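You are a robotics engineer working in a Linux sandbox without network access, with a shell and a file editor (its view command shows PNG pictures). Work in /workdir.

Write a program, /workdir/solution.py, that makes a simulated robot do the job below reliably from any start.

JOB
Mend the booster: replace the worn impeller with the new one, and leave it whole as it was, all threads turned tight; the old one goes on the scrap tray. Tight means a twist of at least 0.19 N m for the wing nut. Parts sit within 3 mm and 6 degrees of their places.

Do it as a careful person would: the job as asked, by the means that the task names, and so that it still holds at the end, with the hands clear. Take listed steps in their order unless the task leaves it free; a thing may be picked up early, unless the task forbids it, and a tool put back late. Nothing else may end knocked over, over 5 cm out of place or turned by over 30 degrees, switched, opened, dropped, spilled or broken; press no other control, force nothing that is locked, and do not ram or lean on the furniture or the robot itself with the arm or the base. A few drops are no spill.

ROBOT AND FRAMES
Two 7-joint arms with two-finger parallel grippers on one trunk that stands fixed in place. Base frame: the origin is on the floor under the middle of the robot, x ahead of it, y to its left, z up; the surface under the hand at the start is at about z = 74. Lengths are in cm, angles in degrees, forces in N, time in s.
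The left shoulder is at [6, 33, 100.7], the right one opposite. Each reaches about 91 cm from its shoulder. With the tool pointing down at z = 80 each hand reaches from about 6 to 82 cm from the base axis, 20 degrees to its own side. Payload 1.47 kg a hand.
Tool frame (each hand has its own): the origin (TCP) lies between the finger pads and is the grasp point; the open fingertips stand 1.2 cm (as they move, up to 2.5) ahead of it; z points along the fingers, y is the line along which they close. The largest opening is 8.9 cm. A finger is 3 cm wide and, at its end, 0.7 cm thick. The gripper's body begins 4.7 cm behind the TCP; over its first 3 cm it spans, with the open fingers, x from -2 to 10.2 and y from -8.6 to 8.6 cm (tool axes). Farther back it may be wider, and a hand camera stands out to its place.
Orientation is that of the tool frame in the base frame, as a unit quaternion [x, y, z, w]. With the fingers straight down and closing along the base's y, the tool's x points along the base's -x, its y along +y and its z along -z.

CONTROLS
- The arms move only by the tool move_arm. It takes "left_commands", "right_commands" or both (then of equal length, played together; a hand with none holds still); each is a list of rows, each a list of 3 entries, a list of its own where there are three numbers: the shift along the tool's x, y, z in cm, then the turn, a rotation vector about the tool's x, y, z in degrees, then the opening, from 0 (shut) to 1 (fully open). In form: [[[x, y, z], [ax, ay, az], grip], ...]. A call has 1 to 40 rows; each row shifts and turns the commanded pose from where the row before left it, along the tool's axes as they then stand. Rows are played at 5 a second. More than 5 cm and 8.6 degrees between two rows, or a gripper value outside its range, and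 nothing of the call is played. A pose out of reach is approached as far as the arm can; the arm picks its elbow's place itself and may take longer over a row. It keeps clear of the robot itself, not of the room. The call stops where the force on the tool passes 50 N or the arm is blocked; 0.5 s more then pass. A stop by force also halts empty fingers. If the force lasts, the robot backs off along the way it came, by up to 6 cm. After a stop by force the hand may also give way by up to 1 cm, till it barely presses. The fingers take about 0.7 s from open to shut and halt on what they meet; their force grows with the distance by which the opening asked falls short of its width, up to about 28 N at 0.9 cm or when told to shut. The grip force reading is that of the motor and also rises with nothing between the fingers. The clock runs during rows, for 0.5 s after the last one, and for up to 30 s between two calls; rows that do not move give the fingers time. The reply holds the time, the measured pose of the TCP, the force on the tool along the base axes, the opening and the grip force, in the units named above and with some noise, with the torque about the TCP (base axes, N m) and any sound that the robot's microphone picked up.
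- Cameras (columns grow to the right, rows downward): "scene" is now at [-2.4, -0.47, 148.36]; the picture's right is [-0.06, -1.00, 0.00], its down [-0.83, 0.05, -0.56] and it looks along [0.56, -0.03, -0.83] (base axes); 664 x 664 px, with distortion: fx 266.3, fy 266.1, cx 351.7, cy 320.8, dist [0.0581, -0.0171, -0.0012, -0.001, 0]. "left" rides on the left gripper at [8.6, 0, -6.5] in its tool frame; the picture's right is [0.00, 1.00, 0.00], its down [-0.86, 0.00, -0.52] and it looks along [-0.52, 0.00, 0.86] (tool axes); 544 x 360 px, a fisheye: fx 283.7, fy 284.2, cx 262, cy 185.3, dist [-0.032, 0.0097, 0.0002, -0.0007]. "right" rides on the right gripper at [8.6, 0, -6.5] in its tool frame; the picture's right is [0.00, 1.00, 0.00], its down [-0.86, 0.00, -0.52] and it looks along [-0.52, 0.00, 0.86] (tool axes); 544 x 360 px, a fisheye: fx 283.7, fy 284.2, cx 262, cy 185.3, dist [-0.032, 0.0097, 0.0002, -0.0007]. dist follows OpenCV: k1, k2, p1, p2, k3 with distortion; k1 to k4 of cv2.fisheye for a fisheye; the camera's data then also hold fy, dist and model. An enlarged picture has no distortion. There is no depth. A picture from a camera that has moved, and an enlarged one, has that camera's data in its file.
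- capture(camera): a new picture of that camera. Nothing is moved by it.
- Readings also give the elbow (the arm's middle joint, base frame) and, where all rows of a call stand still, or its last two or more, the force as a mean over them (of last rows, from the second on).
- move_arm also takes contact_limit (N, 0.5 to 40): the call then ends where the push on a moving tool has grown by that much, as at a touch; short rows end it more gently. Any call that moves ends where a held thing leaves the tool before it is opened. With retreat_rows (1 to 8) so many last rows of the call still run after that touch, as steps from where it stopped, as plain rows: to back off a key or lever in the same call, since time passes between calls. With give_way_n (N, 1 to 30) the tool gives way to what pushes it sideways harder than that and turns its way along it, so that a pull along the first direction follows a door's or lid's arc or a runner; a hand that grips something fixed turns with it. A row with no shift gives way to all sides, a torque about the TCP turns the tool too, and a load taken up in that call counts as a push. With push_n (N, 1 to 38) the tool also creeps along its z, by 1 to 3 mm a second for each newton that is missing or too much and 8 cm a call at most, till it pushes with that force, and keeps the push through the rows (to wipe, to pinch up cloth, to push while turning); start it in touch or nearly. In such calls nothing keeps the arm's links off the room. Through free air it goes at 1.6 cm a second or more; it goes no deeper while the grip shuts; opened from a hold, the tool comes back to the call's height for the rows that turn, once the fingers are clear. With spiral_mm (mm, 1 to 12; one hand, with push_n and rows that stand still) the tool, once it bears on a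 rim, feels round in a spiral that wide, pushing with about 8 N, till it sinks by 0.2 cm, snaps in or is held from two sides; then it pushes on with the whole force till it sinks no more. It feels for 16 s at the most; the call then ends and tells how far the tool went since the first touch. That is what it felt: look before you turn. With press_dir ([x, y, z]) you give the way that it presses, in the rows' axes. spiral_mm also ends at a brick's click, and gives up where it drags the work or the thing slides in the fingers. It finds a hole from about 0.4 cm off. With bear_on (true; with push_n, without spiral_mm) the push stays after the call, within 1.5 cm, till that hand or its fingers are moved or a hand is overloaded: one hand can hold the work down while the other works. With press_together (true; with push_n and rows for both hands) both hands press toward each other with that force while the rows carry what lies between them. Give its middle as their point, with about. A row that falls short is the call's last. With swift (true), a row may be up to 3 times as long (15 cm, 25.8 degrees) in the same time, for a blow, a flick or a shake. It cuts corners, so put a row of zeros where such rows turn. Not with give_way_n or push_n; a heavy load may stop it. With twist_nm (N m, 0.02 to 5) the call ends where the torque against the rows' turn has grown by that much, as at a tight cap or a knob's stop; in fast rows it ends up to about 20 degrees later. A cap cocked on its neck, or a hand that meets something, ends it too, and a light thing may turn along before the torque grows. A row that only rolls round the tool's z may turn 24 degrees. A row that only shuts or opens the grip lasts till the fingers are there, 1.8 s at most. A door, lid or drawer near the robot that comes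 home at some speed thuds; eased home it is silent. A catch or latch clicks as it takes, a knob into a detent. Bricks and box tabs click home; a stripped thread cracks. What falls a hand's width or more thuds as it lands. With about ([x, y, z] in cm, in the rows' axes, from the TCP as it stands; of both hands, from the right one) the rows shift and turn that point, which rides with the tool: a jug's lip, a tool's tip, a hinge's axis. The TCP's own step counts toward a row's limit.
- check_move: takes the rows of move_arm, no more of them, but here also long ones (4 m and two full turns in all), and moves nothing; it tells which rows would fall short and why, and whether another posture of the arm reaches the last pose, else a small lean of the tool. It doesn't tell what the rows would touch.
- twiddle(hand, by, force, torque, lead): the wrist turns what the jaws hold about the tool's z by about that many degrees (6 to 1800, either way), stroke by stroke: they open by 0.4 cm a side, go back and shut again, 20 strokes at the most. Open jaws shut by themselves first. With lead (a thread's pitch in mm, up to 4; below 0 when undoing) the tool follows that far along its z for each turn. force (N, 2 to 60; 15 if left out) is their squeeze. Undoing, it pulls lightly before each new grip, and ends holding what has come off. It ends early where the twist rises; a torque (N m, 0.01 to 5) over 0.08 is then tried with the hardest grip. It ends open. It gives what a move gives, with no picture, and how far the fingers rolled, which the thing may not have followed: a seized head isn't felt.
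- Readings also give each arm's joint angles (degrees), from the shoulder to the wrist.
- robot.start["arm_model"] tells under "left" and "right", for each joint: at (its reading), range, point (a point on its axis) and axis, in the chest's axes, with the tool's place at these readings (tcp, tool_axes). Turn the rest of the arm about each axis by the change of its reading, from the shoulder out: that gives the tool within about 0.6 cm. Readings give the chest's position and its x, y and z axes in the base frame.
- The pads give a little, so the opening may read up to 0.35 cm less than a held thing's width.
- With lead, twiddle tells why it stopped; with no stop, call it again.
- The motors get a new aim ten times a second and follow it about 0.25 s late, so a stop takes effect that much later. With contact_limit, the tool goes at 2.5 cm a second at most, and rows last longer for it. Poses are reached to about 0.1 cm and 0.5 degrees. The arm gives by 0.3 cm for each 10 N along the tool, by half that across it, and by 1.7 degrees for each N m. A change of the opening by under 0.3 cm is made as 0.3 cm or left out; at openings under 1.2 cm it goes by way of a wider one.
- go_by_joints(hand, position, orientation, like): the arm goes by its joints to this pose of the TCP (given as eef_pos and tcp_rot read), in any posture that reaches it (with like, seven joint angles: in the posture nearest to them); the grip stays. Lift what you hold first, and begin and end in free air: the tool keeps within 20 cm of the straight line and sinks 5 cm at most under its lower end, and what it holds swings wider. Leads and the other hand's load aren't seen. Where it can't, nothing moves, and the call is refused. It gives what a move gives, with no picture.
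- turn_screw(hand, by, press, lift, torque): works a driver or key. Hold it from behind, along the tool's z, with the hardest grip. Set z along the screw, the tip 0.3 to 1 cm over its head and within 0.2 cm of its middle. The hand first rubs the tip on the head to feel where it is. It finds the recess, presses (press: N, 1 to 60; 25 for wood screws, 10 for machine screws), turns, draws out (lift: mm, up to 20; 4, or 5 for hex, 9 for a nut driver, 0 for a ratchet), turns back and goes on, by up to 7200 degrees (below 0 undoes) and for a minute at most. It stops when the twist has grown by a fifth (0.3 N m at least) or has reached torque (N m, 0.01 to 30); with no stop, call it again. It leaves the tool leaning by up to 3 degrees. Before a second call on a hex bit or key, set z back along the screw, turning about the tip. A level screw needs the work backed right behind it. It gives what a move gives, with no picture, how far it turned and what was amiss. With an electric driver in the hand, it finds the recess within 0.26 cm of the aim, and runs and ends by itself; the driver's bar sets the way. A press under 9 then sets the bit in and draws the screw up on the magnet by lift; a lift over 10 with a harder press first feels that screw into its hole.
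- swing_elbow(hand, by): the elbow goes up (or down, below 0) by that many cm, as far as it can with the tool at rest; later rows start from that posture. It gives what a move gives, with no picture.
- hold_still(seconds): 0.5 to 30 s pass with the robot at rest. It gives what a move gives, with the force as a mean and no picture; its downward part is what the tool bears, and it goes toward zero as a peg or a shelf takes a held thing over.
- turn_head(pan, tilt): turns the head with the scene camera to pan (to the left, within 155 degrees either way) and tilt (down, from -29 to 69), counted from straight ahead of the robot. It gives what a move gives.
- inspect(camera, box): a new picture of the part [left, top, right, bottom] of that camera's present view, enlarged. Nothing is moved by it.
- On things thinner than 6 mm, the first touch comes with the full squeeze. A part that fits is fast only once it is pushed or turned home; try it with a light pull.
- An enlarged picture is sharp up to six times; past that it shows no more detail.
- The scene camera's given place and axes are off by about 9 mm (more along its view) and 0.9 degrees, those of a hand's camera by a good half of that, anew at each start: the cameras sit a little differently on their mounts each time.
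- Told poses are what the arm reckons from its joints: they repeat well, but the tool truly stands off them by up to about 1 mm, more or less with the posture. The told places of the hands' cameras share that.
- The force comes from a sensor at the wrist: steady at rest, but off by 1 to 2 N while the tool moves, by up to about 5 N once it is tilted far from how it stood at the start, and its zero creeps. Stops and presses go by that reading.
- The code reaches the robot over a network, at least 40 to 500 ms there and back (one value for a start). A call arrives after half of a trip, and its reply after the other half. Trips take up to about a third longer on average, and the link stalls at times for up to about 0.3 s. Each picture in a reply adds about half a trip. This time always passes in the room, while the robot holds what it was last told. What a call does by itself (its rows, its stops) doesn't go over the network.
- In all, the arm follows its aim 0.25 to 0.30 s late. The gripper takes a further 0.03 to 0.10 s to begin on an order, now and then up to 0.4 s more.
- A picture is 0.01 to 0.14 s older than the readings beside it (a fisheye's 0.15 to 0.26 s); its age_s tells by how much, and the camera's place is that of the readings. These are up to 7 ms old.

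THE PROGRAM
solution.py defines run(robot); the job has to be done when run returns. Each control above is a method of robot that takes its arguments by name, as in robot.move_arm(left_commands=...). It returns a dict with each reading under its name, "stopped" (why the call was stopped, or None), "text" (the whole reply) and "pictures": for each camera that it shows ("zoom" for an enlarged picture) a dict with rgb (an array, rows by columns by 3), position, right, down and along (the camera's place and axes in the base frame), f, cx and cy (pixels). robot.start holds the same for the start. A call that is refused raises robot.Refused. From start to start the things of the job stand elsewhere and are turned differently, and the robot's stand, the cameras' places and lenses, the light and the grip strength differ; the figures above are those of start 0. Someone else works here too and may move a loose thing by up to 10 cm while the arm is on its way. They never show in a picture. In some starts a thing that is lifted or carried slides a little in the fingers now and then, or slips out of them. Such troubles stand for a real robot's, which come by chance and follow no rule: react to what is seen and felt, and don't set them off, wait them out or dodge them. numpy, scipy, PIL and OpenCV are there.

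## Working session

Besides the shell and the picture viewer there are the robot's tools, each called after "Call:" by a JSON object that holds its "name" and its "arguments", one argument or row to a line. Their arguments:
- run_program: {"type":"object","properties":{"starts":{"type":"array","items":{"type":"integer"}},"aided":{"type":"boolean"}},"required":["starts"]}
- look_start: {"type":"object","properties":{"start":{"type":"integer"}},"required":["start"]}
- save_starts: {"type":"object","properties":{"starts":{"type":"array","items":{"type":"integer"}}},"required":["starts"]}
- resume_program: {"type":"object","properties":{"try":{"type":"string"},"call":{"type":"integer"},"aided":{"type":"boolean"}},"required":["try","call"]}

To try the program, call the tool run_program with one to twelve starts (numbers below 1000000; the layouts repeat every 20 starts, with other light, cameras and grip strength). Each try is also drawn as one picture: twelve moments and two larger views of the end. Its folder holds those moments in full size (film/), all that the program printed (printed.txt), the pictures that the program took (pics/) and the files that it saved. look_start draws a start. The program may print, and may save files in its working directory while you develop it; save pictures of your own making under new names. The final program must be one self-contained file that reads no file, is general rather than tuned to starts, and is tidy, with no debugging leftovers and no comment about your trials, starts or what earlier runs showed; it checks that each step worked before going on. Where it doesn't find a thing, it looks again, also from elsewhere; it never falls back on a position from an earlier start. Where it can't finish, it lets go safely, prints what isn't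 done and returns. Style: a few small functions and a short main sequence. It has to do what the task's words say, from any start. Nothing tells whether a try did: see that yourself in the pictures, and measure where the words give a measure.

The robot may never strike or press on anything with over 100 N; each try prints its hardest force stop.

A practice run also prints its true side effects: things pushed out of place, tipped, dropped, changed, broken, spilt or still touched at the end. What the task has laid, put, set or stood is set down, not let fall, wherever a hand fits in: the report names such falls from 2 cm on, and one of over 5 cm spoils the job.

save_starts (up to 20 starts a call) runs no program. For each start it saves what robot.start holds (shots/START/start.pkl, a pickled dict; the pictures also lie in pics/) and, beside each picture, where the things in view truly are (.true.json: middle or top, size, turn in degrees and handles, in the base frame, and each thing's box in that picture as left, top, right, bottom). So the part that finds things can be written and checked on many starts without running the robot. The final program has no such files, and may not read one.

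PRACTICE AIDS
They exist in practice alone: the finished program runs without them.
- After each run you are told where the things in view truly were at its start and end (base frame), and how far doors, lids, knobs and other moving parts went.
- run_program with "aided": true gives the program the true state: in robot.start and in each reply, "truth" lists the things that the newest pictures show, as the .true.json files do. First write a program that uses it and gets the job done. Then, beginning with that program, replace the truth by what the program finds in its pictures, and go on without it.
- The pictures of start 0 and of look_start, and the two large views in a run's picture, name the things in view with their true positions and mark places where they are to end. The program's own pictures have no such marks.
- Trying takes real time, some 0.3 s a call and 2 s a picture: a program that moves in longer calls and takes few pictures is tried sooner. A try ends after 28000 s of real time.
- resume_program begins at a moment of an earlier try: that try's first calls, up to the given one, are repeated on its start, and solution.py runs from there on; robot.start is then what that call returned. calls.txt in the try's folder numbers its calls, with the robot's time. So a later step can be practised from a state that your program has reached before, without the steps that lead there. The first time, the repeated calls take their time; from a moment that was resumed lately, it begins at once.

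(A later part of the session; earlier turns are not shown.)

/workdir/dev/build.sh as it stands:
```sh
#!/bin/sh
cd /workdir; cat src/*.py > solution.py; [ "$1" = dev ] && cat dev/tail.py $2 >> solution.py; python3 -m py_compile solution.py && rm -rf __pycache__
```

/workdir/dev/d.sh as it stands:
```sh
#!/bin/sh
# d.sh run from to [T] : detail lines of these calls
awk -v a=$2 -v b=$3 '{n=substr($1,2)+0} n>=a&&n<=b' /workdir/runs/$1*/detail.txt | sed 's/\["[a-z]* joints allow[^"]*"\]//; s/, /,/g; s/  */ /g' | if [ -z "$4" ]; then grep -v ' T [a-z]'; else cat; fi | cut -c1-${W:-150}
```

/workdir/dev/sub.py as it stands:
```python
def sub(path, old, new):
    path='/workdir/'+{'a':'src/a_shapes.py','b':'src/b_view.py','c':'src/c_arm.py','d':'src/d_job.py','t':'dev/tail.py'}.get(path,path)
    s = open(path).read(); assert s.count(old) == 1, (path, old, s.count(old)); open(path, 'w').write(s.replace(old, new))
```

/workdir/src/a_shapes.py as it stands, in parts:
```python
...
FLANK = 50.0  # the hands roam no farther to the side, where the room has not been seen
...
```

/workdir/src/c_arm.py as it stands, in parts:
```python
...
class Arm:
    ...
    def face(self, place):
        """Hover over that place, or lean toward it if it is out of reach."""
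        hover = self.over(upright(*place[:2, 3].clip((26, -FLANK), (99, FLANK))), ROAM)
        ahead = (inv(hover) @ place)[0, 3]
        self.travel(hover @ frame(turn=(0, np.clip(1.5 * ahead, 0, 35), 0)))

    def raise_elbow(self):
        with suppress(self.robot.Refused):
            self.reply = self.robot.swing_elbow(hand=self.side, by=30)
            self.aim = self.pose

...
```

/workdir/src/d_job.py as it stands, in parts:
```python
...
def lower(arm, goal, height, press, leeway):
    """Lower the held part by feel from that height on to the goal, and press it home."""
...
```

```bash
cd /workdir; f='wall\|T booster\|T scrap\|T spares\|T new\|T worn\|T pump\|T cas\|T diff\|,90.3\]'; W=140 dev/d.sh 030_start0 176 192 T | grep -v "$f" | head -32; echo; W=140 dev/d.sh 030_start4 117 150 T | grep -v "$f" | grep -v " r [0-9]* \[.*,10[0-9]\.[0-9]*\]" | head -50
```

```text
[176 380s] find NUT pic 27 0.51 [35.22,-1.15,74.87] [-2.2,11.8] h43.2 d [0.48,1.27,0.87] [-10.8,7.7,88.1]
[178 380s] find FALLEN_NUT pic 29 0.69 [33.98,-1.63,74.0] [-0.0,-0.0] h-45.2 d [0.08,-0.11,-0.0] [-0.0,-0.0,-0.2]
[179 389s] r 20 [34.72,-2.37,82.56] [-0.0,0.1] h-45.0 F [-0.2,-0.3,-1.3] T [0.05,-0.02,0.0] w 5.03 0.1 J7 95.4 
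[180 389s] find FALLEN_NUT pic 30 0.89 [33.76,-1.88,73.92] [-15.7,-1.7] h-46.6 d [0.02,-0.33,-0.08] [-15.8,-1.6,-1.6]
[181 396s] r 16 {'contact_limit': 6} [34.5,-2.63,76.3] [-0.1,-0.0] h-46.5 F [-0.8,-1.0,0.8] T [0.13,-0.07,0.0] w 5.03 0.0 J7 105.6 ['stopped
[182 397s] r 2 [34.5,-2.66,76.6] [-0.0,0.1] h-46.5 F [0.3,-0.7,-1.1] T [0.11,0.05,0.0] w 5.03 0.1 J7 105.1 
[183 398s] r 1 [34.5,-2.63,76.49] [-0.1,-0.2] h-46.5 F [-0.4,-0.2,-0.9] T [0.04,-0.05,0.0] w 0.0 22.8 J7 105.4 ['stopped in row 1 (right han
[183 398s] T wing nut [32.4,-0.4,75.1] -66.0 4 73.9
[183 398s] !! grasp the jaws missed the left wing nut
[183 398s] !! take_off the jaws missed the left wing nut
[184 400s] r 7 [34.5,-2.63,82.53] [-0.1,-0.2] h-46.5 F [-0.2,-0.4,-0.8] T [0.07,-0.03,0.0] w 1.0 0.0 J7 96.5 
[184 400s] T wing nut [32.3,-0.4,75.0] -69.0 0 74.0
[186 404s] r 10 [34.54,-2.66,106.02] [0.0,-0.1] h-46.5 F [-0.2,-0.7,-0.9] T [0.11,-0.03,0.0] w 8.87 0.1 J7 86.6 
[187 406s] r 10 [47.68,-19.91,105.96] [0.2,-0.1] h17.6 F [-0.3,-0.6,-0.9] T [0.1,-0.05,0.0] w 8.87 0.0 J7 -1.4 
[188 406s] find COVER pic 31 0.80 [47.61,-19.91,88.5] [-0.0,0.0] h-15.9 d [-0.02,-0.04,-0.0] [-0.0,0.0,-0.0]
[189 411s] r 10 [33.84,-1.9,106.04] [0.0,0.1] h48.0 F [0.1,-0.7,-0.9] T [0.12,0.01,0.0] w 8.87 0.0 J7 -4.5 
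[190 411s] find NUT pic 32 0.82 [32.36,-0.37,74.0] [0.0,0.0] h22.5 d [-2.06,0.02,0.0] [-0.0,0.0,69.1]
[191 415s] r 12 [32.39,-0.35,82.79] [0.1,-0.0] h22.6 F [-0.4,-0.8,-0.7] T [0.12,-0.06,0.01] w 2.48 0.0 J7 30.9 
[192 415s] find NUT pic 33 0.86 [32.29,-0.39,74.0] [-0.0,0.0] h21.8 d [-0.07,0.0,0.0] [-0.0,0.0,-0.7]

[117 264s] find COVER pic 27 0.89 [40.0,-19.23,88.5] [-0.0,0.0] h-9.8 d [0.0,0.04,-0.0] [-0.0,0.0,0.3]
[119 269s] find NUT pic 28 0.49 [40.51,-14.48,74.15] [20.5,0.7] h173.4 d [-11.06,3.13,0.15] [19.9,5.6,27.4]
[121 269s] find FALLEN_NUT pic 30 0.82 [26.24,-8.82,73.22] [15.6,-2.2] h-64.6 d [0.03,0.41,-0.78] [8.4,19.7,148.9]
[122 278s] r 11 [26.27,-8.8,99.94] [-0.1,-0.1] h115.4 F [0.3,0.4,0.1] T [-0.06,0.04,0.0] w 4.95 0.0 J7 -51.7 
[123 286s] r 8 {'contact_limit': 10} [26.28,-8.82,82.56] [-0.2,0.0] h115.3 F [0.4,0.4,0.1] T [-0.06,0.06,0.0] w 4.95 0.0 J7 -54.1 
[124 286s] find FALLEN_NUT pic 31 0.92 [26.43,-8.47,74.14] [13.1,2.5] h-67.1 d [-0.24,0.32,0.14] [13.2,2.2,-2.9]
[125 293s] r 16 {'contact_limit': 6} [26.44,-8.46,76.27] [0.1,-0.1] h113.3 F [-0.3,-0.7,2.5] T [-0.06,-0.01,0.01] w 4.95 0.2 J7 -61.8 ['stop
[126 294s] r 2 [26.43,-8.48,76.59] [0.1,-0.1] h113.3 F [0.3,0.2,0.3] T [-0.03,0.05,0.0] w 4.95 0.2 J7 -61.0 
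[127 296s] r 1 [26.59,-8.22,77.06] [-0.2,-0.1] h113.3 F [-0.3,0.0,11.0] T [-0.12,0.06,0.0] w 1.52 27.2 J7 -60.1 
[127 296s] T wing nut [26.7,-8.4,75.6] -161.0 75 73.5
[127 296s] -> 1.0
[128 296s] -> [48.25,3.5,74.0] [0.0,0.0] h0.0
[129 302s] r 26 [48.51,3.44,81.06] [-0.3,-0.1] h45.4 F [0.2,-0.2,-0.2] T [0.04,0.04,0.01] w 1.47 28.3 J7 -17.4 
[129 302s] T wing nut [48.4,3.2,79.7] 129.0 72 77.6
[130 304s] r 6 [48.5,3.4,79.3] [-0.3,-0.1] h45.5 F [0.3,0.0,0.1] T [0.0,0.05,0.01] w 1.47 28.1 J7 -18.0 
[130 304s] T wing nut [48.3,3.2,77.9] 129.0 72 75.8
[131 308s] r 21 {'contact_limit': 2.5} [48.55,3.47,76.9] [-0.3,-0.1] h45.5 F [0.7,0.2,0.6] T [-0.02,0.09,0.0] w 1.47 27.9 J7 -18.8 ['stopped
[131 308s] T wing nut [48.4,3.3,75.6] 129.0 72 73.4
[132 309s] r 1 [48.55,3.48,76.9] [-0.3,-0.0] h45.5 F [-0.8,-0.9,4.4] T [-0.06,0.14,0.01] w 1.47 27.9 J7 -18.8 
[132 309s] T wing nut [48.4,3.3,75.5] 129.0 72 73.4
[133 310s] r 1 [48.55,3.48,76.9] [-0.3,-0.1] h45.5 F [0.5,0.4,0.6] T [-0.04,0.06,0.01] w 1.47 28.3 J7 -18.8 
[133 310s] T wing nut [48.4,3.3,75.6] 129.0 72 73.4
[134 312s] r 7 [48.56,3.42,82.93] [-0.3,-0.1] h45.4 F [0.4,0.3,0.2] T [-0.04,0.08,0.0] w 2.49 0.1 J7 -16.0 
[134 312s] T wing nut [48.8,4.0,75.0] 118.0 0 74.0
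[136 315s] find NUT pic 33 0.86 [48.74,3.99,74.0] [0.0,0.0] h-151.2 d [-0.67,0.01,0.0] [0.0,-0.0,-16.4]
[137 319s] r 11 [48.74,3.92,82.74] [0.0,0.1] h29.0 F [0.6,0.0,0.3] T [0.0,0.09,0.0] w 2.49 0.0 J7 -0.6 
[138 319s] find NUT pic 34 0.88 [48.75,4.02,74.0] [-0.0,-0.0] h-152.0 d [-0.01,-0.02,-0.0] [-0.0,-0.0,-0.8]
[139 323s] r 14 {'contact_limit': 6} [48.76,3.98,76.76] [0.0,-0.0] h28.0 F [0.3,0.2,0.4] T [-0.04,0.05,0.01] w 2.49 0.1 J7 -1.7 
[139 323s] T wing nut [46.2,-4.6,75.0] 106.0 0 74.0
[140 325s] r 1 [48.76,3.98,76.77] [0.0,-0.0] h28.0 F [0.4,0.2,0.4] T [-0.03,0.06,0.01] w 0.0 23.0 J7 -1.7 
[140 325s] !! grasp the jaws missed the right wing nut
[140 325s] !! take_off the jaws missed the right wing nut
[141 327s] r 7 [48.78,3.91,82.74] [0.0,-0.0] h28.0 F [0.2,0.2,0.1] T [-0.03,0.02,0.01] w 0.99 0.2 J7 0.1 
[145 334s] find COVER pic 35 0.88 [39.97,-19.21,88.5] [-0.0,0.0] h-10.2 d [-0.03,0.01,-0.0] [-0.0,0.0,-0.4]
[147 340s] find NUT pic 36 0.77 [46.23,-4.58,74.0] [0.0,-0.0] h-163.4 d [6.25,6.41,0.0] [0.0,-0.0,-11.4]
[148 344s] r 12 [46.24,-4.58,82.79] [0.0,-0.0] h61.8 F [-0.3,0.4,-0.4] T [-0.05,-0.03,0.0] w 4.99 0.1 J7 -32.1 
[149 344s] find NUT pic 37 0.93 [46.2,-4.58,74.0] [0.0,-0.0] h-163.9 d [0.03,-0.01,0.0] [0.0,-0.0,-0.5]
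[150 348s] r 16 {'contact_limit': 6} [46.37,-4.58,76.3] [-0.0,0.0] h61.2 F [0.0,0.1,0.5] T [-0.04,0.01,0.0] w 4.99 0.2 J7 -34.5 ['stopped in
```

```bash
cd /workdir/dev && python3 - <<'EOF'
from sub import sub
sub('c', "clip((26, -FLANK), (99, FLANK))", "clip((33, -FLANK), (99, FLANK))")
sub('d', "    lower(arm, goal, 2.2, 1.5, 1.8)\n", "    lower(arm, goal, height=2.2, press=1.5, leeway=2.2)\n")
sub('d', "abs(pose - guess)[2, 3] < 1]", "abs(pose - guess)[2, 3] < 1.5]")
sub('d', """            bench.arm.face(guess)
            nut =""", """            try:
                bench.arm.face(guess)
            except Setback:  # look from as near as the arm has got
                bench.arm.raise_elbow()
            nut =""")
EOF
cd ..; awk 'length>100 {print FILENAME":"FNR}' src/*.py; grep -h "find FALLEN" runs/0[23]*/brief.txt | awk '$7>=0.58 {gsub(/[\[\],]/,"",$10); print $7, $10}' | sort -n | awk '{printf "%s/%s ", $1, $2}' | cut -c1-900; echo; sed -n '45,160p' src/d_job.py
```

```text
0.58/73.21 0.58/74.0 0.58/74.0 0.58/87.78 0.58/87.99 0.58/88.05 0.60/87.46 0.60/88.07 0.60/88.46 0.62/87.7 0.62/87.71 0.62/88.09 0.62/88.39 0.63/87.67 0.63/88.07 0.63/88.35 0.65/87.98 0.65/88.18 0.66/73.12 0.66/73.58 0.66/73.87 0.66/73.97 0.67/74.0 0.68/73.89 0.69/74.0 0.69/74.0 0.71/72.32 0.71/74.13 0.72/73.2 0.72/74.0 0.73/72.87 0.74/72.55 0.75/74.36 0.75/74.4 0.76/73.92 0.77/73.8 0.78/74.0 0.79/73.71 0.81/73.84 0.82/72.75 0.82/72.91 0.82/73.22 0.83/72.65 0.83/74.52 0.84/73.8 0.84/73.89 0.84/74.08 0.85/73.65 0.85/73.82 0.85/73.92 0.85/74.15 0.86/73.75 0.86/74.2 0.87/73.9 0.87/74.0 0.87/74.03 0.87/74.1 0.89/73.92 0.90/73.88 0.90/74.1 0.90/74.13 0.92/73.79 0.92/74.14 0.92/74.16 

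        window = [side // 7, side // 7, side * 6 // 7, side * 6 // 7]
        return View(self.robot.inspect(camera="scene", box=window)["pictures"]["zoom"])


def sight(bench, part, guess, spread):
    """Look for the part within spread of the guess, and note its pose if it is there."""
    view = bench.arm.look(apply(guess, part.shape.middle), part.shape.radius + spread)
    if part is bench.tray:
        found = [pose for pose in blobs(view, part, TABLE) if apart(pose, guess) < 1.5 * spread]
    else:
        twins = [twin.pose for twin in bench.things if twin.shape is part.shape and twin != part]
        share, pose = view.find(part.shape, guess, spread, twins)
        found = [pose] if share >= (SURE if part in bench.fitted else part.shape.sure) else []
    if part.shape is FALLEN_NUT:
        found = [levelled(pose, guess[2, 3]) for pose in found if abs(pose - guess)[2, 3] < 1.5]
    if found:
        bench.note(part, found[0])
    return bool(found)


def sight_fallen(bench, nut, guess):
    """Look closely at each brass patch near the guess, for a nut that lies on its side."""
    nut.shape = FALLEN_NUT
    for patch in blobs(bench.arm.look(guess[:3, 3], 12), nut, guess[2, 3])[:4]:
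        if apart(patch, guess) < 14 and sight(bench, nut, patch, 0.75):
            return True
    nut.shape = NUT
    return False


def guesses(bench, part):
    """Where it was, on the pump, where the head sees its colour, and then all over the table."""
    last, loose = part.pose, part.seat is not None and part not in bench.fitted
    level = min(last[2, 3], TRAY_FLOOR) if loose else last[2, 3]
    if last[:2, 3].any():
        yield from [levelled(last, last[2, 3])] * 2  # it may be moved as the hand draws near
        if loose and norm((last - bench.pump.pose)[:2, 3]) < 15:
            for height in (THREAD, 0, 1.5, 2.2):
                yield upright(z=height) @ bench.pump.pose @ part.seat
    yield from blobs(bench.overview(), part, level)[:4]
    lattice = np.arange(-81, 82, 18)
    grid = [upright(x, y, level, heading(last))
            for x, y, _ in box(lattice, lattice, [0]) + bench.pump.pose[:3, 3]
            if 20 < x < 80 and -74 < y < 50]
    yield from sorted(grid, key=lambda place: apart(place, last))


def sightings(bench, part):
    """Go looking for the part, and yield whenever it seems to be in sight."""
    for guess in guesses(bench, part):
        if norm(guess[:2, 3] - bench.arm.shoulder) < REACH + 25:
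            try:
                bench.arm.face(guess)
            except Setback:  # look from as near as the arm has got
                bench.arm.raise_elbow()
            nut = part in bench.nuts
            part.shape = NUT if nut else part.shape
            if sight(bench, part, guess, STRAY) or nut and sight_fallen(bench, part, guess):
                yield
    raise Setback(f"the {part.name} is nowhere to be seen")


def locate(bench, part):
    next(sightings(bench, part))


def calibrate(bench, part):
    """Find how the camera truly sits on the hand, from views all round a part of known height."""
    arm, shape, level, views, poses = bench.arm, part.shape, part.pose[2, 3], [], []
    locate(bench, part)
    part.pose = levelled(part.pose, level)
    for wrist, aside in ((-120, 4), (-40, -4), (40, 4), (120, -4)):
        arm.travel(arm.over(part.pose, level + 15, wrist) @ frame((0, aside, 0)))
        views.append(arm.look(apply(part.pose, shape.middle), shape.radius + 2))
        poses.append(views[-1].find(shape, part.pose, 3)[1])
    points, values = shape.outline[:, 0], np.r_[np.zeros(6), part.pose[:2, 3], heading(part.pose)]

    def unpack(by):
        return frame(by[:3], by[3:6]), upright(by[6], by[7], level, by[8])

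    def misses(by, seen):
        mount, pose = unpack(by)
        expected = [view.project(apply(pose, points), view.told @ mount) for view in views]
        return pairs(np.subtract(expected, seen)).ravel()

    for _ in range(3):
        seen = [view.project(apply(pose, points)) for view, pose in zip(views, poses)]
        solution = least_squares(misses, values, loss="soft_l1", args=[seen])
        values = solution.x
        mount, pose = unpack(values)
        for view in views:
            view.camera = view.told @ mount
        shares, poses = zip(*[view.refine(shape, pose, ANYHOW) for view in views])
    if min(shares) < SURE or solution.fun.std() > 3:
        raise Setback(f"the views of the {part.name} disagree")
    arm.mount, arm.calibrated = mount, True
    bench.note(part, pose)


def gap(places, things):
    """How far each place lies from the nearest of these things."""
    return np.min([norm(places - it.pose[:2, 3], axis=2) - it.shape.radius for it in things], 0)


def free_spot(bench, part, arms):
    """A near place on bare table, well within these arms' reach, with room for hand and wrist."""
    table = ndimage.median_filter(colour_maps(bench.overview(), TABLE)["table"], 5)
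    bare = ndimage.distance_transform_edt(np.pad(table, 1))[1:-1, 1:-1] * CELL
    others = [thing for thing in bench.things if thing != part]
    room = np.minimum(bare, gap(PLAN, others))
    back, inward = WRIST * bench.arm.hold[0, 2], bench.arm.shoulder - PLAN
    wrist = PLAN + back * inward / norm(inward, axis=2, keepdims=True)
    merit = (room.clip(max=11.5) + 3 * room.clip(max=part.shape.radius + 2.5)
             + 2 * gap(wrist, others).clip(max=9)
             + gap(wrist, [bench.pump]).clip(max=13) + gap(PLAN, [bench.pump]).clip(max=13)
             - 0.15 * gap(PLAN, [part]) - 4 * abs(PLAN[..., 1]).clip(min=FLANK))
```

```bash
cd /workdir; cp -r src old/src_v8; dev/build.sh; wc -l solution.py; grep -n -i "truth\|open(\|pickle\|trial\|start [0-9]\|run 0\|debug" solution.py; python3 -m pyflakes solution.py 2>&1 | head -5; md5sum solution.py
```

```text
1000 solution.py
python3.13: No module named pyflakes
06b31082ecc0d546499dc3e6d80d3708  solution.py
```

Call:
{"name": "run_program", "arguments": {
  "starts": [56,57,58,59,60,61,62,63,64,65,66,67]
}}

```text
start 56: the program ran to its end; ended at 753 s after 387 calls; force stops 0; side effects: none; picture: runs/031_start56/film.png
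truly, at the start (base frame, cm): booster pump middle [56.5, -24.3, 82.2], turned -97.0 degrees; new impeller middle [38.9, -45.6, 75.6], turned -96.0 degrees; casing cover middle [56.3, -24.2, 90.8], turned -97.0 degrees; wing nut middle [57.2, -17.7, 90.3], turned -97.0 degrees; wing nut middle [55.5, -30.8, 90.3], turned -97.0 degrees; scrap tray middle [40.7, 22.4, 75.1], turned 104.0 degrees; spares tray middle [38.9, -45.6, 74.7], turned -96.0 degrees
truly, at the end (base frame, cm): booster pump middle [56.5, -24.3, 82.2], turned -98.0 degrees; new impeller middle [56.3, -24.3, 88.0], turned -98.0 degrees; casing cover middle [56.2, -24.3, 90.8], turned -98.0 degrees; wing nut middle [57.2, -17.8, 90.3], turned -99.0 degrees; wing nut middle [55.4, -30.8, 90.3], turned -103.0 degrees; worn impeller middle [40.7, 22.2, 75.6], turned -31.0 degrees; scrap tray middle [40.7, 22.4, 75.1], turned 104.0 degrees; spares tray middle [38.9, -45.6, 74.7], turned -96.0 degrees
The booster is mended.

start 57: the program ran to its end; ended at 901 s after 417 calls; force stops 0; side effects: none; picture: runs/031_start57/film.png
truly, at the start (base frame, cm): booster pump middle [46.5, -20.0, 82.2], turned -94.0 degrees; new impeller middle [50.5, -39.1, 75.6], turned -59.0 degrees; casing cover middle [46.3, -20.0, 90.8], turned -94.0 degrees; wing nut middle [46.8, -13.4, 90.3], turned -94.0 degrees; wing nut middle [45.8, -26.6, 90.3], turned -94.0 degrees; scrap tray middle [57.3, 19.9, 75.1], turned -84.0 degrees
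truly, at the end (base frame, cm): booster pump middle [46.5, -20.0, 82.2], turned -93.0 degrees; new impeller middle [46.3, -20.0, 88.0], turned 27.0 degrees; casing cover middle [46.2, -20.0, 90.8], turned -93.0 degrees; wing nut middle [46.7, -13.4, 90.3], turned -90.0 degrees; wing nut middle [45.9, -26.6, 90.3], turned -94.0 degrees; worn impeller middle [57.6, 19.8, 75.6], turned -45.0 degrees; scrap tray middle [57.3, 19.9, 75.1], turned -84.0 degrees
The booster is mended.

start 58: the program ran to its end; ended at 801 s after 406 calls; force stops 0; side effects: none; picture: runs/031_start58/film.png
truly, at the start (base frame, cm): booster pump middle [56.5, -33.4, 82.2], turned -62.0 degrees; new impeller middle [48.2, -54.8, 75.6], turned -91.0 degrees; casing cover middle [56.3, -33.5, 90.8], turned -62.0 degrees; wing nut middle [53.2, -27.7, 90.3], turned -62.0 degrees; wing nut middle [59.4, -39.3, 90.3], turned -62.0 degrees; scrap tray middle [49.5, 16.0, 75.1], turned 152.0 degrees; spares tray middle [48.2, -54.8, 74.7], turned -91.0 degrees
truly, at the end (base frame, cm): booster pump middle [56.5, -33.4, 82.2], turned -62.0 degrees; new impeller middle [56.3, -33.5, 88.0], turned -61.0 degrees; casing cover middle [56.3, -33.5, 90.8], turned -61.0 degrees; wing nut middle [53.2, -27.7, 90.3], turned -64.0 degrees; wing nut middle [59.4, -39.3, 90.3], turned -66.0 degrees; worn impeller middle [49.3, 16.0, 75.6], turned -45.0 degrees; scrap tray middle [49.5, 16.0, 75.1], turned 152.0 degrees; spares tray middle [48.2, -54.9, 74.7], turned -91.0 degrees
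Setback: the jaws missed the cover.
The booster is mended.

start 59: the program ran to its end; ended at 866 s after 385 calls; force stops 0; side effects: none; picture: runs/031_start59/film.png
truly, at the start (base frame, cm): booster pump middle [45.2, -23.4, 82.2], turned -64.0 degrees; new impeller middle [45.5, -44.0, 75.6], turned -112.0 degrees; casing cover middle [45.0, -23.5, 90.8], turned -64.0 degrees; wing nut middle [42.1, -17.6, 90.3], turned -64.0 degrees; wing nut middle [47.9, -29.4, 90.3], turned -64.0 degrees; scrap tray middle [44.1, 21.5, 75.1], turned -158.0 degrees; spares tray middle [45.5, -44.0, 74.7], turned -112.0 degrees
truly, at the end (base frame, cm): booster pump middle [45.1, -23.4, 82.2], turned -64.0 degrees; new impeller middle [44.9, -23.5, 88.0], turned 56.0 degrees; casing cover middle [44.9, -23.5, 90.8], turned -64.0 degrees; wing nut middle [42.0, -17.6, 90.3], turned -63.0 degrees; wing nut middle [47.9, -29.4, 90.3], turned -66.0 degrees; worn impeller middle [43.8, 21.4, 75.6], turned -29.0 degrees; scrap tray middle [44.1, 21.5, 75.1], turned -158.0 degrees; spares tray middle [45.5, -44.0, 74.7], turned -112.0 degrees
The booster is mended.

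start 60: the program ran to its end; ended at 807 s after 389 calls; force stops 0; side effects: none; picture: runs/031_start60/film.png
truly, at the start (base frame, cm): booster pump middle [47.8, -20.0, 82.2], turned -106.0 degrees; new impeller middle [31.6, -32.9, 75.6], turned -86.0 degrees; casing cover middle [47.7, -19.9, 90.8], turned -106.0 degrees; wing nut middle [49.4, -13.6, 90.3], turned -106.0 degrees; wing nut middle [45.9, -26.3, 90.3], turned -106.0 degrees; scrap tray middle [38.9, 23.0, 75.1], turned -162.0 degrees; spares tray middle [31.6, -32.9, 74.7], turned -86.0 degrees; pump leaflet middle [71.5, -12.0, 87.3], turned -87.0 degrees
truly, at the end (base frame, cm): booster pump middle [47.8, -19.9, 82.2], turned -104.0 degrees; new impeller middle [47.6, -19.8, 88.0], turned 16.0 degrees; casing cover middle [47.6, -19.8, 90.8], turned -104.0 degrees; wing nut middle [49.2, -13.5, 90.3], turned -105.0 degrees; wing nut middle [46.0, -26.3, 90.3], turned -109.0 degrees; worn impeller middle [38.7, 22.9, 75.6], turned -90.0 degrees; scrap tray middle [38.9, 23.0, 75.1], turned -162.0 degrees; spares tray middle [31.6, -32.9, 74.7], turned -86.0 degrees
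The booster is mended.

start 61: the program ran to its end; ended at 783 s after 399 calls; force stops 0; side effects: none; picture: runs/031_start61/film.png
truly, at the start (base frame, cm): booster pump middle [47.3, -15.7, 82.2], turned -70.0 degrees; new impeller middle [44.7, -46.0, 75.6], turned -66.0 degrees; casing cover middle [47.1, -15.7, 90.8], turned -70.0 degrees; wing nut middle [44.9, -9.5, 90.3], turned -70.0 degrees; wing nut middle [49.4, -21.9, 90.3], turned -70.0 degrees; scrap tray middle [41.5, 19.4, 75.1], turned 126.0 degrees; spares tray middle [44.7, -46.0, 74.7], turned -66.0 degrees
truly, at the end (base frame, cm): booster pump middle [47.3, -15.7, 82.2], turned -71.0 degrees; new impeller middle [47.1, -15.7, 88.0], turned -10.0 degrees; casing cover middle [47.1, -15.8, 90.8], turned -71.0 degrees; wing nut middle [44.9, -9.5, 90.3], turned -99.0 degrees; wing nut middle [49.3, -22.0, 90.3], turned -63.0 degrees; worn impeller middle [41.5, 19.2, 75.6], turned -31.0 degrees; scrap tray middle [41.5, 19.4, 75.1], turned 126.0 degrees; spares tray middle [44.7, -46.0, 74.7], turned -66.0 degrees
The booster is mended.

start 62: the program ran to its end; ended at 808 s after 380 calls; force stops 0; side effects: none; picture: runs/031_start62/film.png
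truly, at the start (base frame, cm): booster pump middle [39.1, -28.8, 82.2], turned -74.0 degrees; new impeller middle [48.9, -49.0, 75.6], turned -119.0 degrees; casing cover middle [38.9, -28.8, 90.8], turned -74.0 degrees; wing nut middle [37.1, -22.5, 90.3], turned -74.0 degrees; wing nut middle [40.7, -35.2, 90.3], turned -74.0 degrees; scrap tray middle [38.4, 18.8, 75.1], turned -134.0 degrees; spares tray middle [48.9, -49.0, 74.7], turned -119.0 degrees
truly, at the end (base frame, cm): booster pump middle [39.0, -28.8, 82.2], turned -74.0 degrees; new impeller middle [38.9, -28.8, 88.0], turned -75.0 degrees; casing cover middle [39.0, -28.9, 90.8], turned -75.0 degrees; wing nut middle [37.1, -22.5, 90.3], turned -74.0 degrees; wing nut middle [40.6, -35.2, 90.3], turned -75.0 degrees; worn impeller middle [38.2, 18.5, 75.6], turned -30.0 degrees; scrap tray middle [38.4, 18.8, 75.1], turned -134.0 degrees; spares tray middle [48.9, -49.0, 74.7], turned -119.0 degrees
The booster is mended.

start 63: the program ran to its end; ended at 771 s after 385 calls; force stops 0; side effects: none; picture: runs/031_start63/film.png
truly, at the start (base frame, cm): booster pump middle [39.1, -21.2, 82.2], turned -81.0 degrees; new impeller middle [42.6, -40.4, 75.6], turned -57.0 degrees; casing cover middle [38.9, -21.2, 90.8], turned -81.0 degrees; wing nut middle [37.9, -14.7, 90.3], turned -81.0 degrees; wing nut middle [40.0, -27.8, 90.3], turned -81.0 degrees; scrap tray middle [52.0, 17.2, 75.1], turned -176.0 degrees; spares tray middle [42.6, -40.4, 74.7], turned -57.0 degrees
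truly, at the end (base frame, cm): booster pump middle [39.1, -21.2, 82.2], turned -81.0 degrees; new impeller middle [38.9, -21.3, 88.0], turned 40.0 degrees; casing cover middle [38.9, -21.3, 90.8], turned -80.0 degrees; wing nut middle [37.8, -14.8, 90.3], turned -74.0 degrees; wing nut middle [40.0, -27.8, 90.3], turned -83.0 degrees; worn impeller middle [52.0, 17.3, 75.6], turned -45.0 degrees; scrap tray middle [52.0, 17.2, 75.1], turned -176.0 degrees; spares tray middle [42.6, -40.4, 74.7], turned -57.0 degrees
The booster is mended.

start 64: the program ran to its end; ended at 975 s after 449 calls; force stops 0; side effects: none; picture: runs/031_start64/film.png
truly, at the start (base frame, cm): booster pump middle [40.2, -19.3, 82.2], turned -100.0 degrees; new impeller middle [45.7, -41.3, 75.6], turned -65.0 degrees; casing cover middle [40.0, -19.2, 90.8], turned -100.0 degrees; wing nut middle [41.2, -12.7, 90.3], turned -100.0 degrees; wing nut middle [38.9, -25.7, 90.3], turned -100.0 degrees; scrap tray middle [40.7, 23.3, 75.1], turned 36.0 degrees; spares tray middle [45.7, -41.3, 74.7], turned -65.0 degrees
truly, at the end (base frame, cm): booster pump middle [40.2, -19.2, 82.2], turned -101.0 degrees; casing cover middle [39.9, -19.1, 90.8], turned -101.0 degrees; wing nut middle [41.2, -12.6, 90.3], turned -124.0 degrees; wing nut middle [38.8, -25.6, 90.3], turned -116.0 degrees; worn impeller middle [40.8, 23.3, 75.6], turned -90.0 degrees; scrap tray middle [40.7, 23.3, 75.1], turned 36.0 degrees; spares tray middle [45.7, -41.3, 74.7], turned -65.0 degrees
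Setback: the right wing nut slipped out.
The booster is mended.

start 65: the program ran to its end; ended at 769 s after 388 calls; force stops 0; side effects: none; picture: runs/031_start65/film.png
truly, at the start (base frame, cm): booster pump middle [50.0, -27.1, 82.2], turned -92.0 degrees; new impeller middle [38.5, -52.3, 75.6], turned -68.0 degrees; casing cover middle [49.8, -27.1, 90.8], turned -92.0 degrees; wing nut middle [50.0, -20.5, 90.3], turned -92.0 degrees; wing nut middle [49.6, -33.7, 90.3], turned -92.0 degrees; scrap tray middle [51.0, 14.0, 75.1], turned -139.0 degrees; spares tray middle [38.5, -52.3, 74.7], turned -68.0 degrees
truly, at the end (base frame, cm): booster pump middle [50.0, -27.1, 82.2], turned -92.0 degrees; new impeller middle [49.8, -27.1, 88.0], turned -32.0 degrees; casing cover middle [49.8, -27.1, 90.8], turned -92.0 degrees; wing nut middle [50.0, -20.5, 90.3], turned -92.0 degrees; wing nut middle [49.6, -33.7, 90.3], turned -93.0 degrees; worn impeller middle [51.2, 14.1, 75.6], turned -45.0 degrees; scrap tray middle [51.0, 14.0, 75.1], turned -139.0 degrees; spares tray middle [38.5, -52.3, 74.7], turned -68.0 degrees
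The booster is mended.

start 66: the program ran to its end; ended at 779 s after 388 calls; force stops 0; side effects: none; picture: runs/031_start66/film.png
truly, at the start (base frame, cm): booster pump middle [45.7, -28.1, 82.2], turned -84.0 degrees; new impeller middle [41.9, -49.9, 75.6], turned -83.0 degrees; casing cover middle [45.5, -28.2, 90.8], turned -84.0 degrees; wing nut middle [44.8, -21.6, 90.3], turned -84.0 degrees; wing nut middle [46.2, -34.7, 90.3], turned -84.0 degrees; scrap tray middle [45.9, 21.4, 75.1], turned -178.0 degrees; spares tray middle [41.9, -49.9, 74.7], turned -83.0 degrees
truly, at the end (base frame, cm): booster pump middle [45.6, -28.1, 82.2], turned -85.0 degrees; new impeller middle [45.4, -28.1, 88.0], turned -25.0 degrees; casing cover middle [45.4, -28.2, 90.8], turned -85.0 degrees; wing nut middle [44.8, -21.5, 90.3], turned -147.0 degrees; wing nut middle [46.0, -34.7, 90.3], turned -100.0 degrees; worn impeller middle [46.0, 21.3, 75.6], turned -30.0 degrees; scrap tray middle [45.9, 21.4, 75.1], turned -178.0 degrees; spares tray middle [41.9, -50.0, 74.7], turned -83.0 degrees
The booster is mended.

start 67: the program ran to its end; ended at 871 s after 412 calls; force stops 0; side effects: none; picture: runs/031_start67/film.png
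truly, at the start (base frame, cm): booster pump middle [44.0, -22.1, 82.2], turned -89.0 degrees; new impeller middle [50.1, -42.5, 75.6], turned -61.0 degrees; casing cover middle [43.8, -22.1, 90.8], turned -89.0 degrees; wing nut middle [43.7, -15.5, 90.3], turned -89.0 degrees; wing nut middle [43.9, -28.7, 90.3], turned -89.0 degrees; scrap tray middle [44.9, 29.7, 75.1], turned -10.0 degrees; spares tray middle [50.1, -42.5, 74.7], turned -61.0 degrees
truly, at the end (base frame, cm): booster pump middle [43.9, -22.1, 82.2], turned -89.0 degrees; casing cover middle [43.7, -22.0, 90.8], turned -89.0 degrees; wing nut middle [43.7, -15.5, 90.3], turned -87.0 degrees; wing nut middle [43.8, -28.7, 90.3], turned -84.0 degrees; worn impeller middle [45.0, 29.8, 75.6], turned -30.0 degrees; scrap tray middle [44.9, 29.7, 75.1], turned -10.0 degrees; spares tray middle [50.1, -42.5, 74.7], turned -61.0 degrees
The booster is mended.
```

```bash
cd /workdir && md5sum solution.py && wc -l solution.py && ls runs | tail -14 && ls runs/031_start64 runs/031_start64/film && cat runs/031_start64/printed.txt && cat runs/031_start67/printed.txt && cat runs/031_start58/printed.txt
```

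```text
06b31082ecc0d546499dc3e6d80d3708  solution.py
1000 solution.py
030_start8
030_start9
031_start56
031_start57
031_start58
031_start59
031_start60
031_start61
031_start62
031_start63
031_start64
031_start65
031_start66
031_start67
runs/031_start64:
calls.txt
film
film.png
pics
printed.txt
solution.py

runs/031_start64/film:
00_0s.png
01_46s.png
02_77s.png
03_125s.png
04_177s.png
05_226s.png
06_316s.png
07_394s.png
08_548s.png
09_758s.png
10_841s.png
11_975s.png
Setback: the right wing nut slipped out.
The booster is mended.
The booster is mended.
Setback: the jaws missed the cover.
The booster is mended.
```

```bash
cd /workdir && ls runs/031_start64/pics | grep png | tr '\n' ' '; echo; ls runs/031_start67/pics | grep png | tr '\n' ' '; grep -nE "open\(|truth|pickle|imwrite|np\.save|np\.load" solution.py
```

```text
000_left.png 000_right.png 000_scene.png 003_zoom.png 006_zoom.png 009_zoom.png 012_zoom.png 015_zoom.png 018_zoom.png 019_zoom.png 022_zoom.png 024_zoom.png 027_zoom.png 088_zoom.png 098_zoom.png 100_zoom.png 157_zoom.png 166_zoom.png 168_zoom.png 179_zoom.png 181_zoom.png 188_zoom.png 190_zoom.png 201_zoom.png 203_zoom.png 210_zoom.png 212_zoom.png 214_zoom.png 216_zoom.png 231_zoom.png 239_zoom.png 241_zoom.png 243_zoom.png 245_zoom.png 250_zoom.png 251_zoom.png 275_zoom.png 277_zoom.png 279_zoom.png 284_zoom.png 285_zoom.png 293_zoom.png 296_zoom.png 298_zoom.png 302_zoom.png 303_zoom.png 313_zoom.png 315_zoom.png 317_zoom.png 324_zoom.png 327_zoom.png 328_zoom.png 330_zoom.png 331_zoom.png 333_zoom.png 334_zoom.png 335_zoom.png 337_zoom.png 338_zoom.png 339_zoom.png 341_zoom.png 342_zoom.png 343_zoom.png 346_zoom.png 347_zoom.png 348_zoom.png 349_zoom.png 351_zoom.png 352_zoom.png 354_zoom.png 355_zoom.png 357_zoom.png 358_zoom.png 359_zoom.png 361_zoom.png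 366_zoom.png 374_zoom.png 376_zoom.png 378_zoom.png 381_zoom.png 385_zoom.png 439_zoom.png 442_zoom.png 444_zoom.png 448_zoom.png 500_zoom.png 
000_left.png 000_right.png 000_scene.png 003_zoom.png 006_zoom.png 009_zoom.png 012_zoom.png 015_zoom.png 018_zoom.png 019_zoom.png 022_zoom.png 024_zoom.png 027_zoom.png 089_zoom.png 098_zoom.png 101_zoom.png 156_zoom.png 165_zoom.png 168_zoom.png 178_zoom.png 181_zoom.png 188_zoom.png 191_zoom.png 201_zoom.png 203_zoom.png 210_zoom.png 212_zoom.png 215_zoom.png 217_zoom.png 227_zoom.png 230_zoom.png 239_zoom.png 241_zoom.png 243_zoom.png 245_zoom.png 248_zoom.png 250_zoom.png 252_zoom.png 256_zoom.png 264_zoom.png 266_zoom.png 269_zoom.png 271_zoom.png 276_zoom.png 277_zoom.png 305_zoom.png 307_zoom.png 309_zoom.png 314_zoom.png 315_zoom.png 323_zoom.png 325_zoom.png 327_zoom.png 332_zoom.png 333_zoom.png 342_zoom.png 344_zoom.png 347_zoom.png 351_zoom.png 404_zoom.png 406_zoom.png 408_zoom.png 412_zoom.png 462_zoom.png 
```

View /workdir/runs/031_start64/film.png

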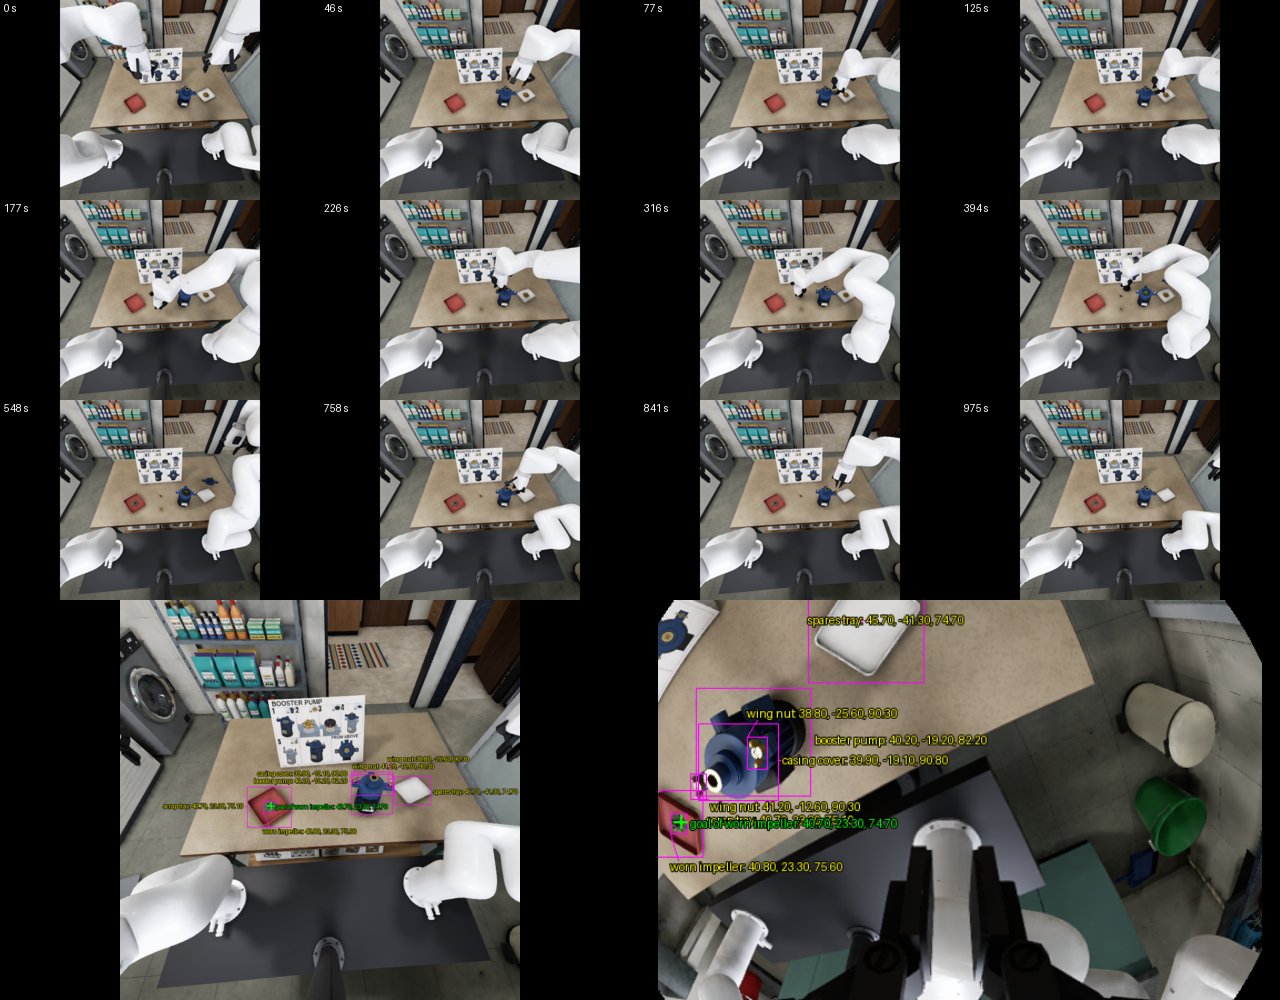

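View /workdir/runs/031_start67/film.png

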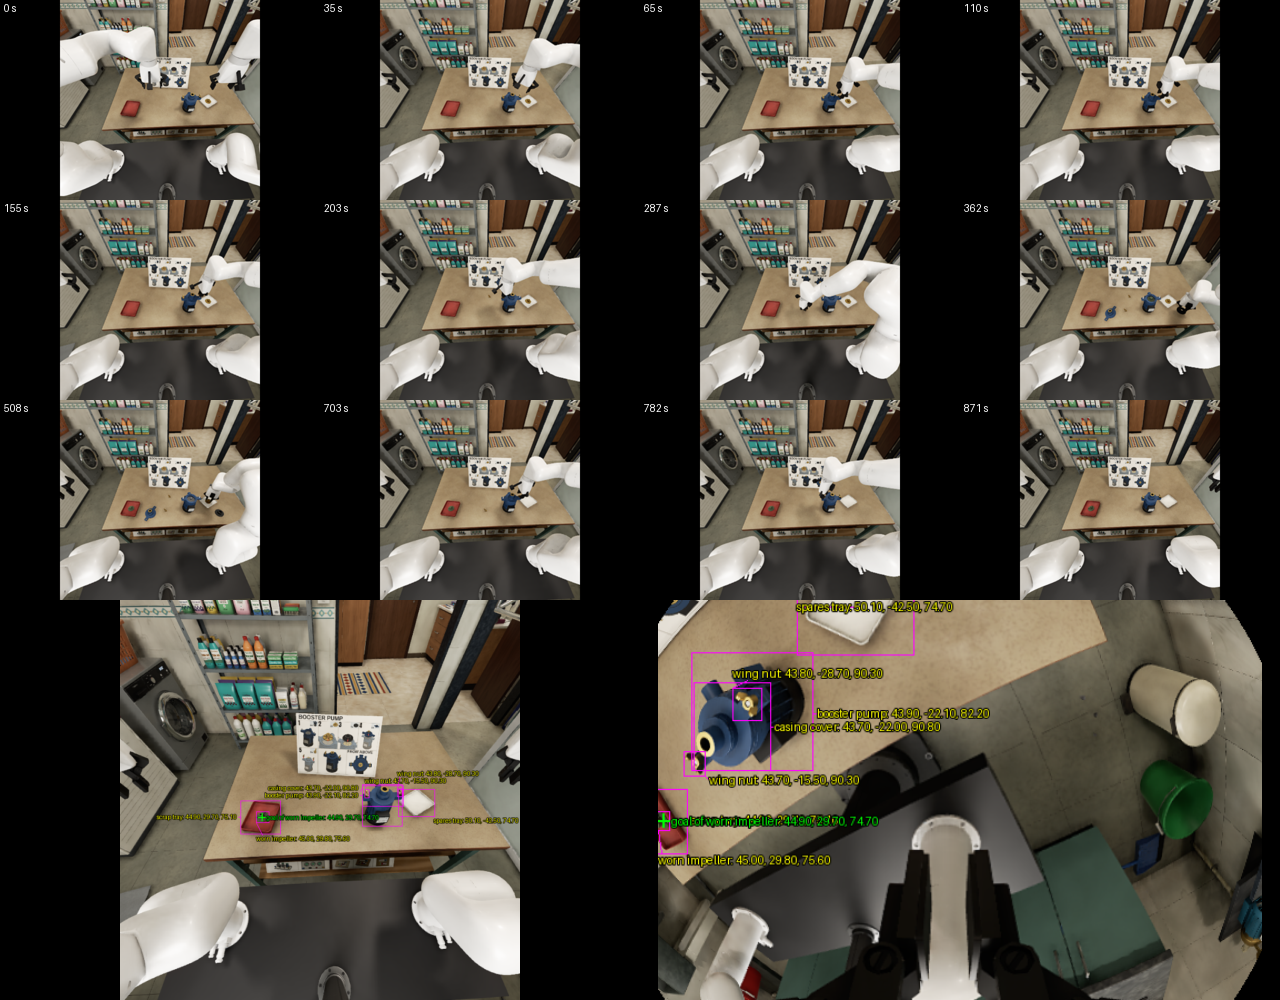

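```bash
cd /workdir && md5sum solution.py && python3 -c "
from PIL import Image, ImageDraw
sets={'64':[250,251,275,277,279,284,285,293,296,298,302,303],'67':[276,277,305,307,309,314,315,323,325,327,332,333]}
W=260
im=Image.new('RGB',(W*6,W*4))
k=0
for s,l in sets.items():
    for n in l:
        p=Image.open(f'runs/031_start{s}/pics/{n:03d}_zoom.png').convert('RGB'); p.thumbnail((W,W))
        ImageDraw.Draw(p).text((4,4),f'S{s} #{n}',fill=(255,255,0))
        im.paste(p,((k%6)*W,(k//6)*W)); k+=1
im.save('check_64_67.png')
"
```

```text
06b31082ecc0d546499dc3e6d80d3708  solution.py
```

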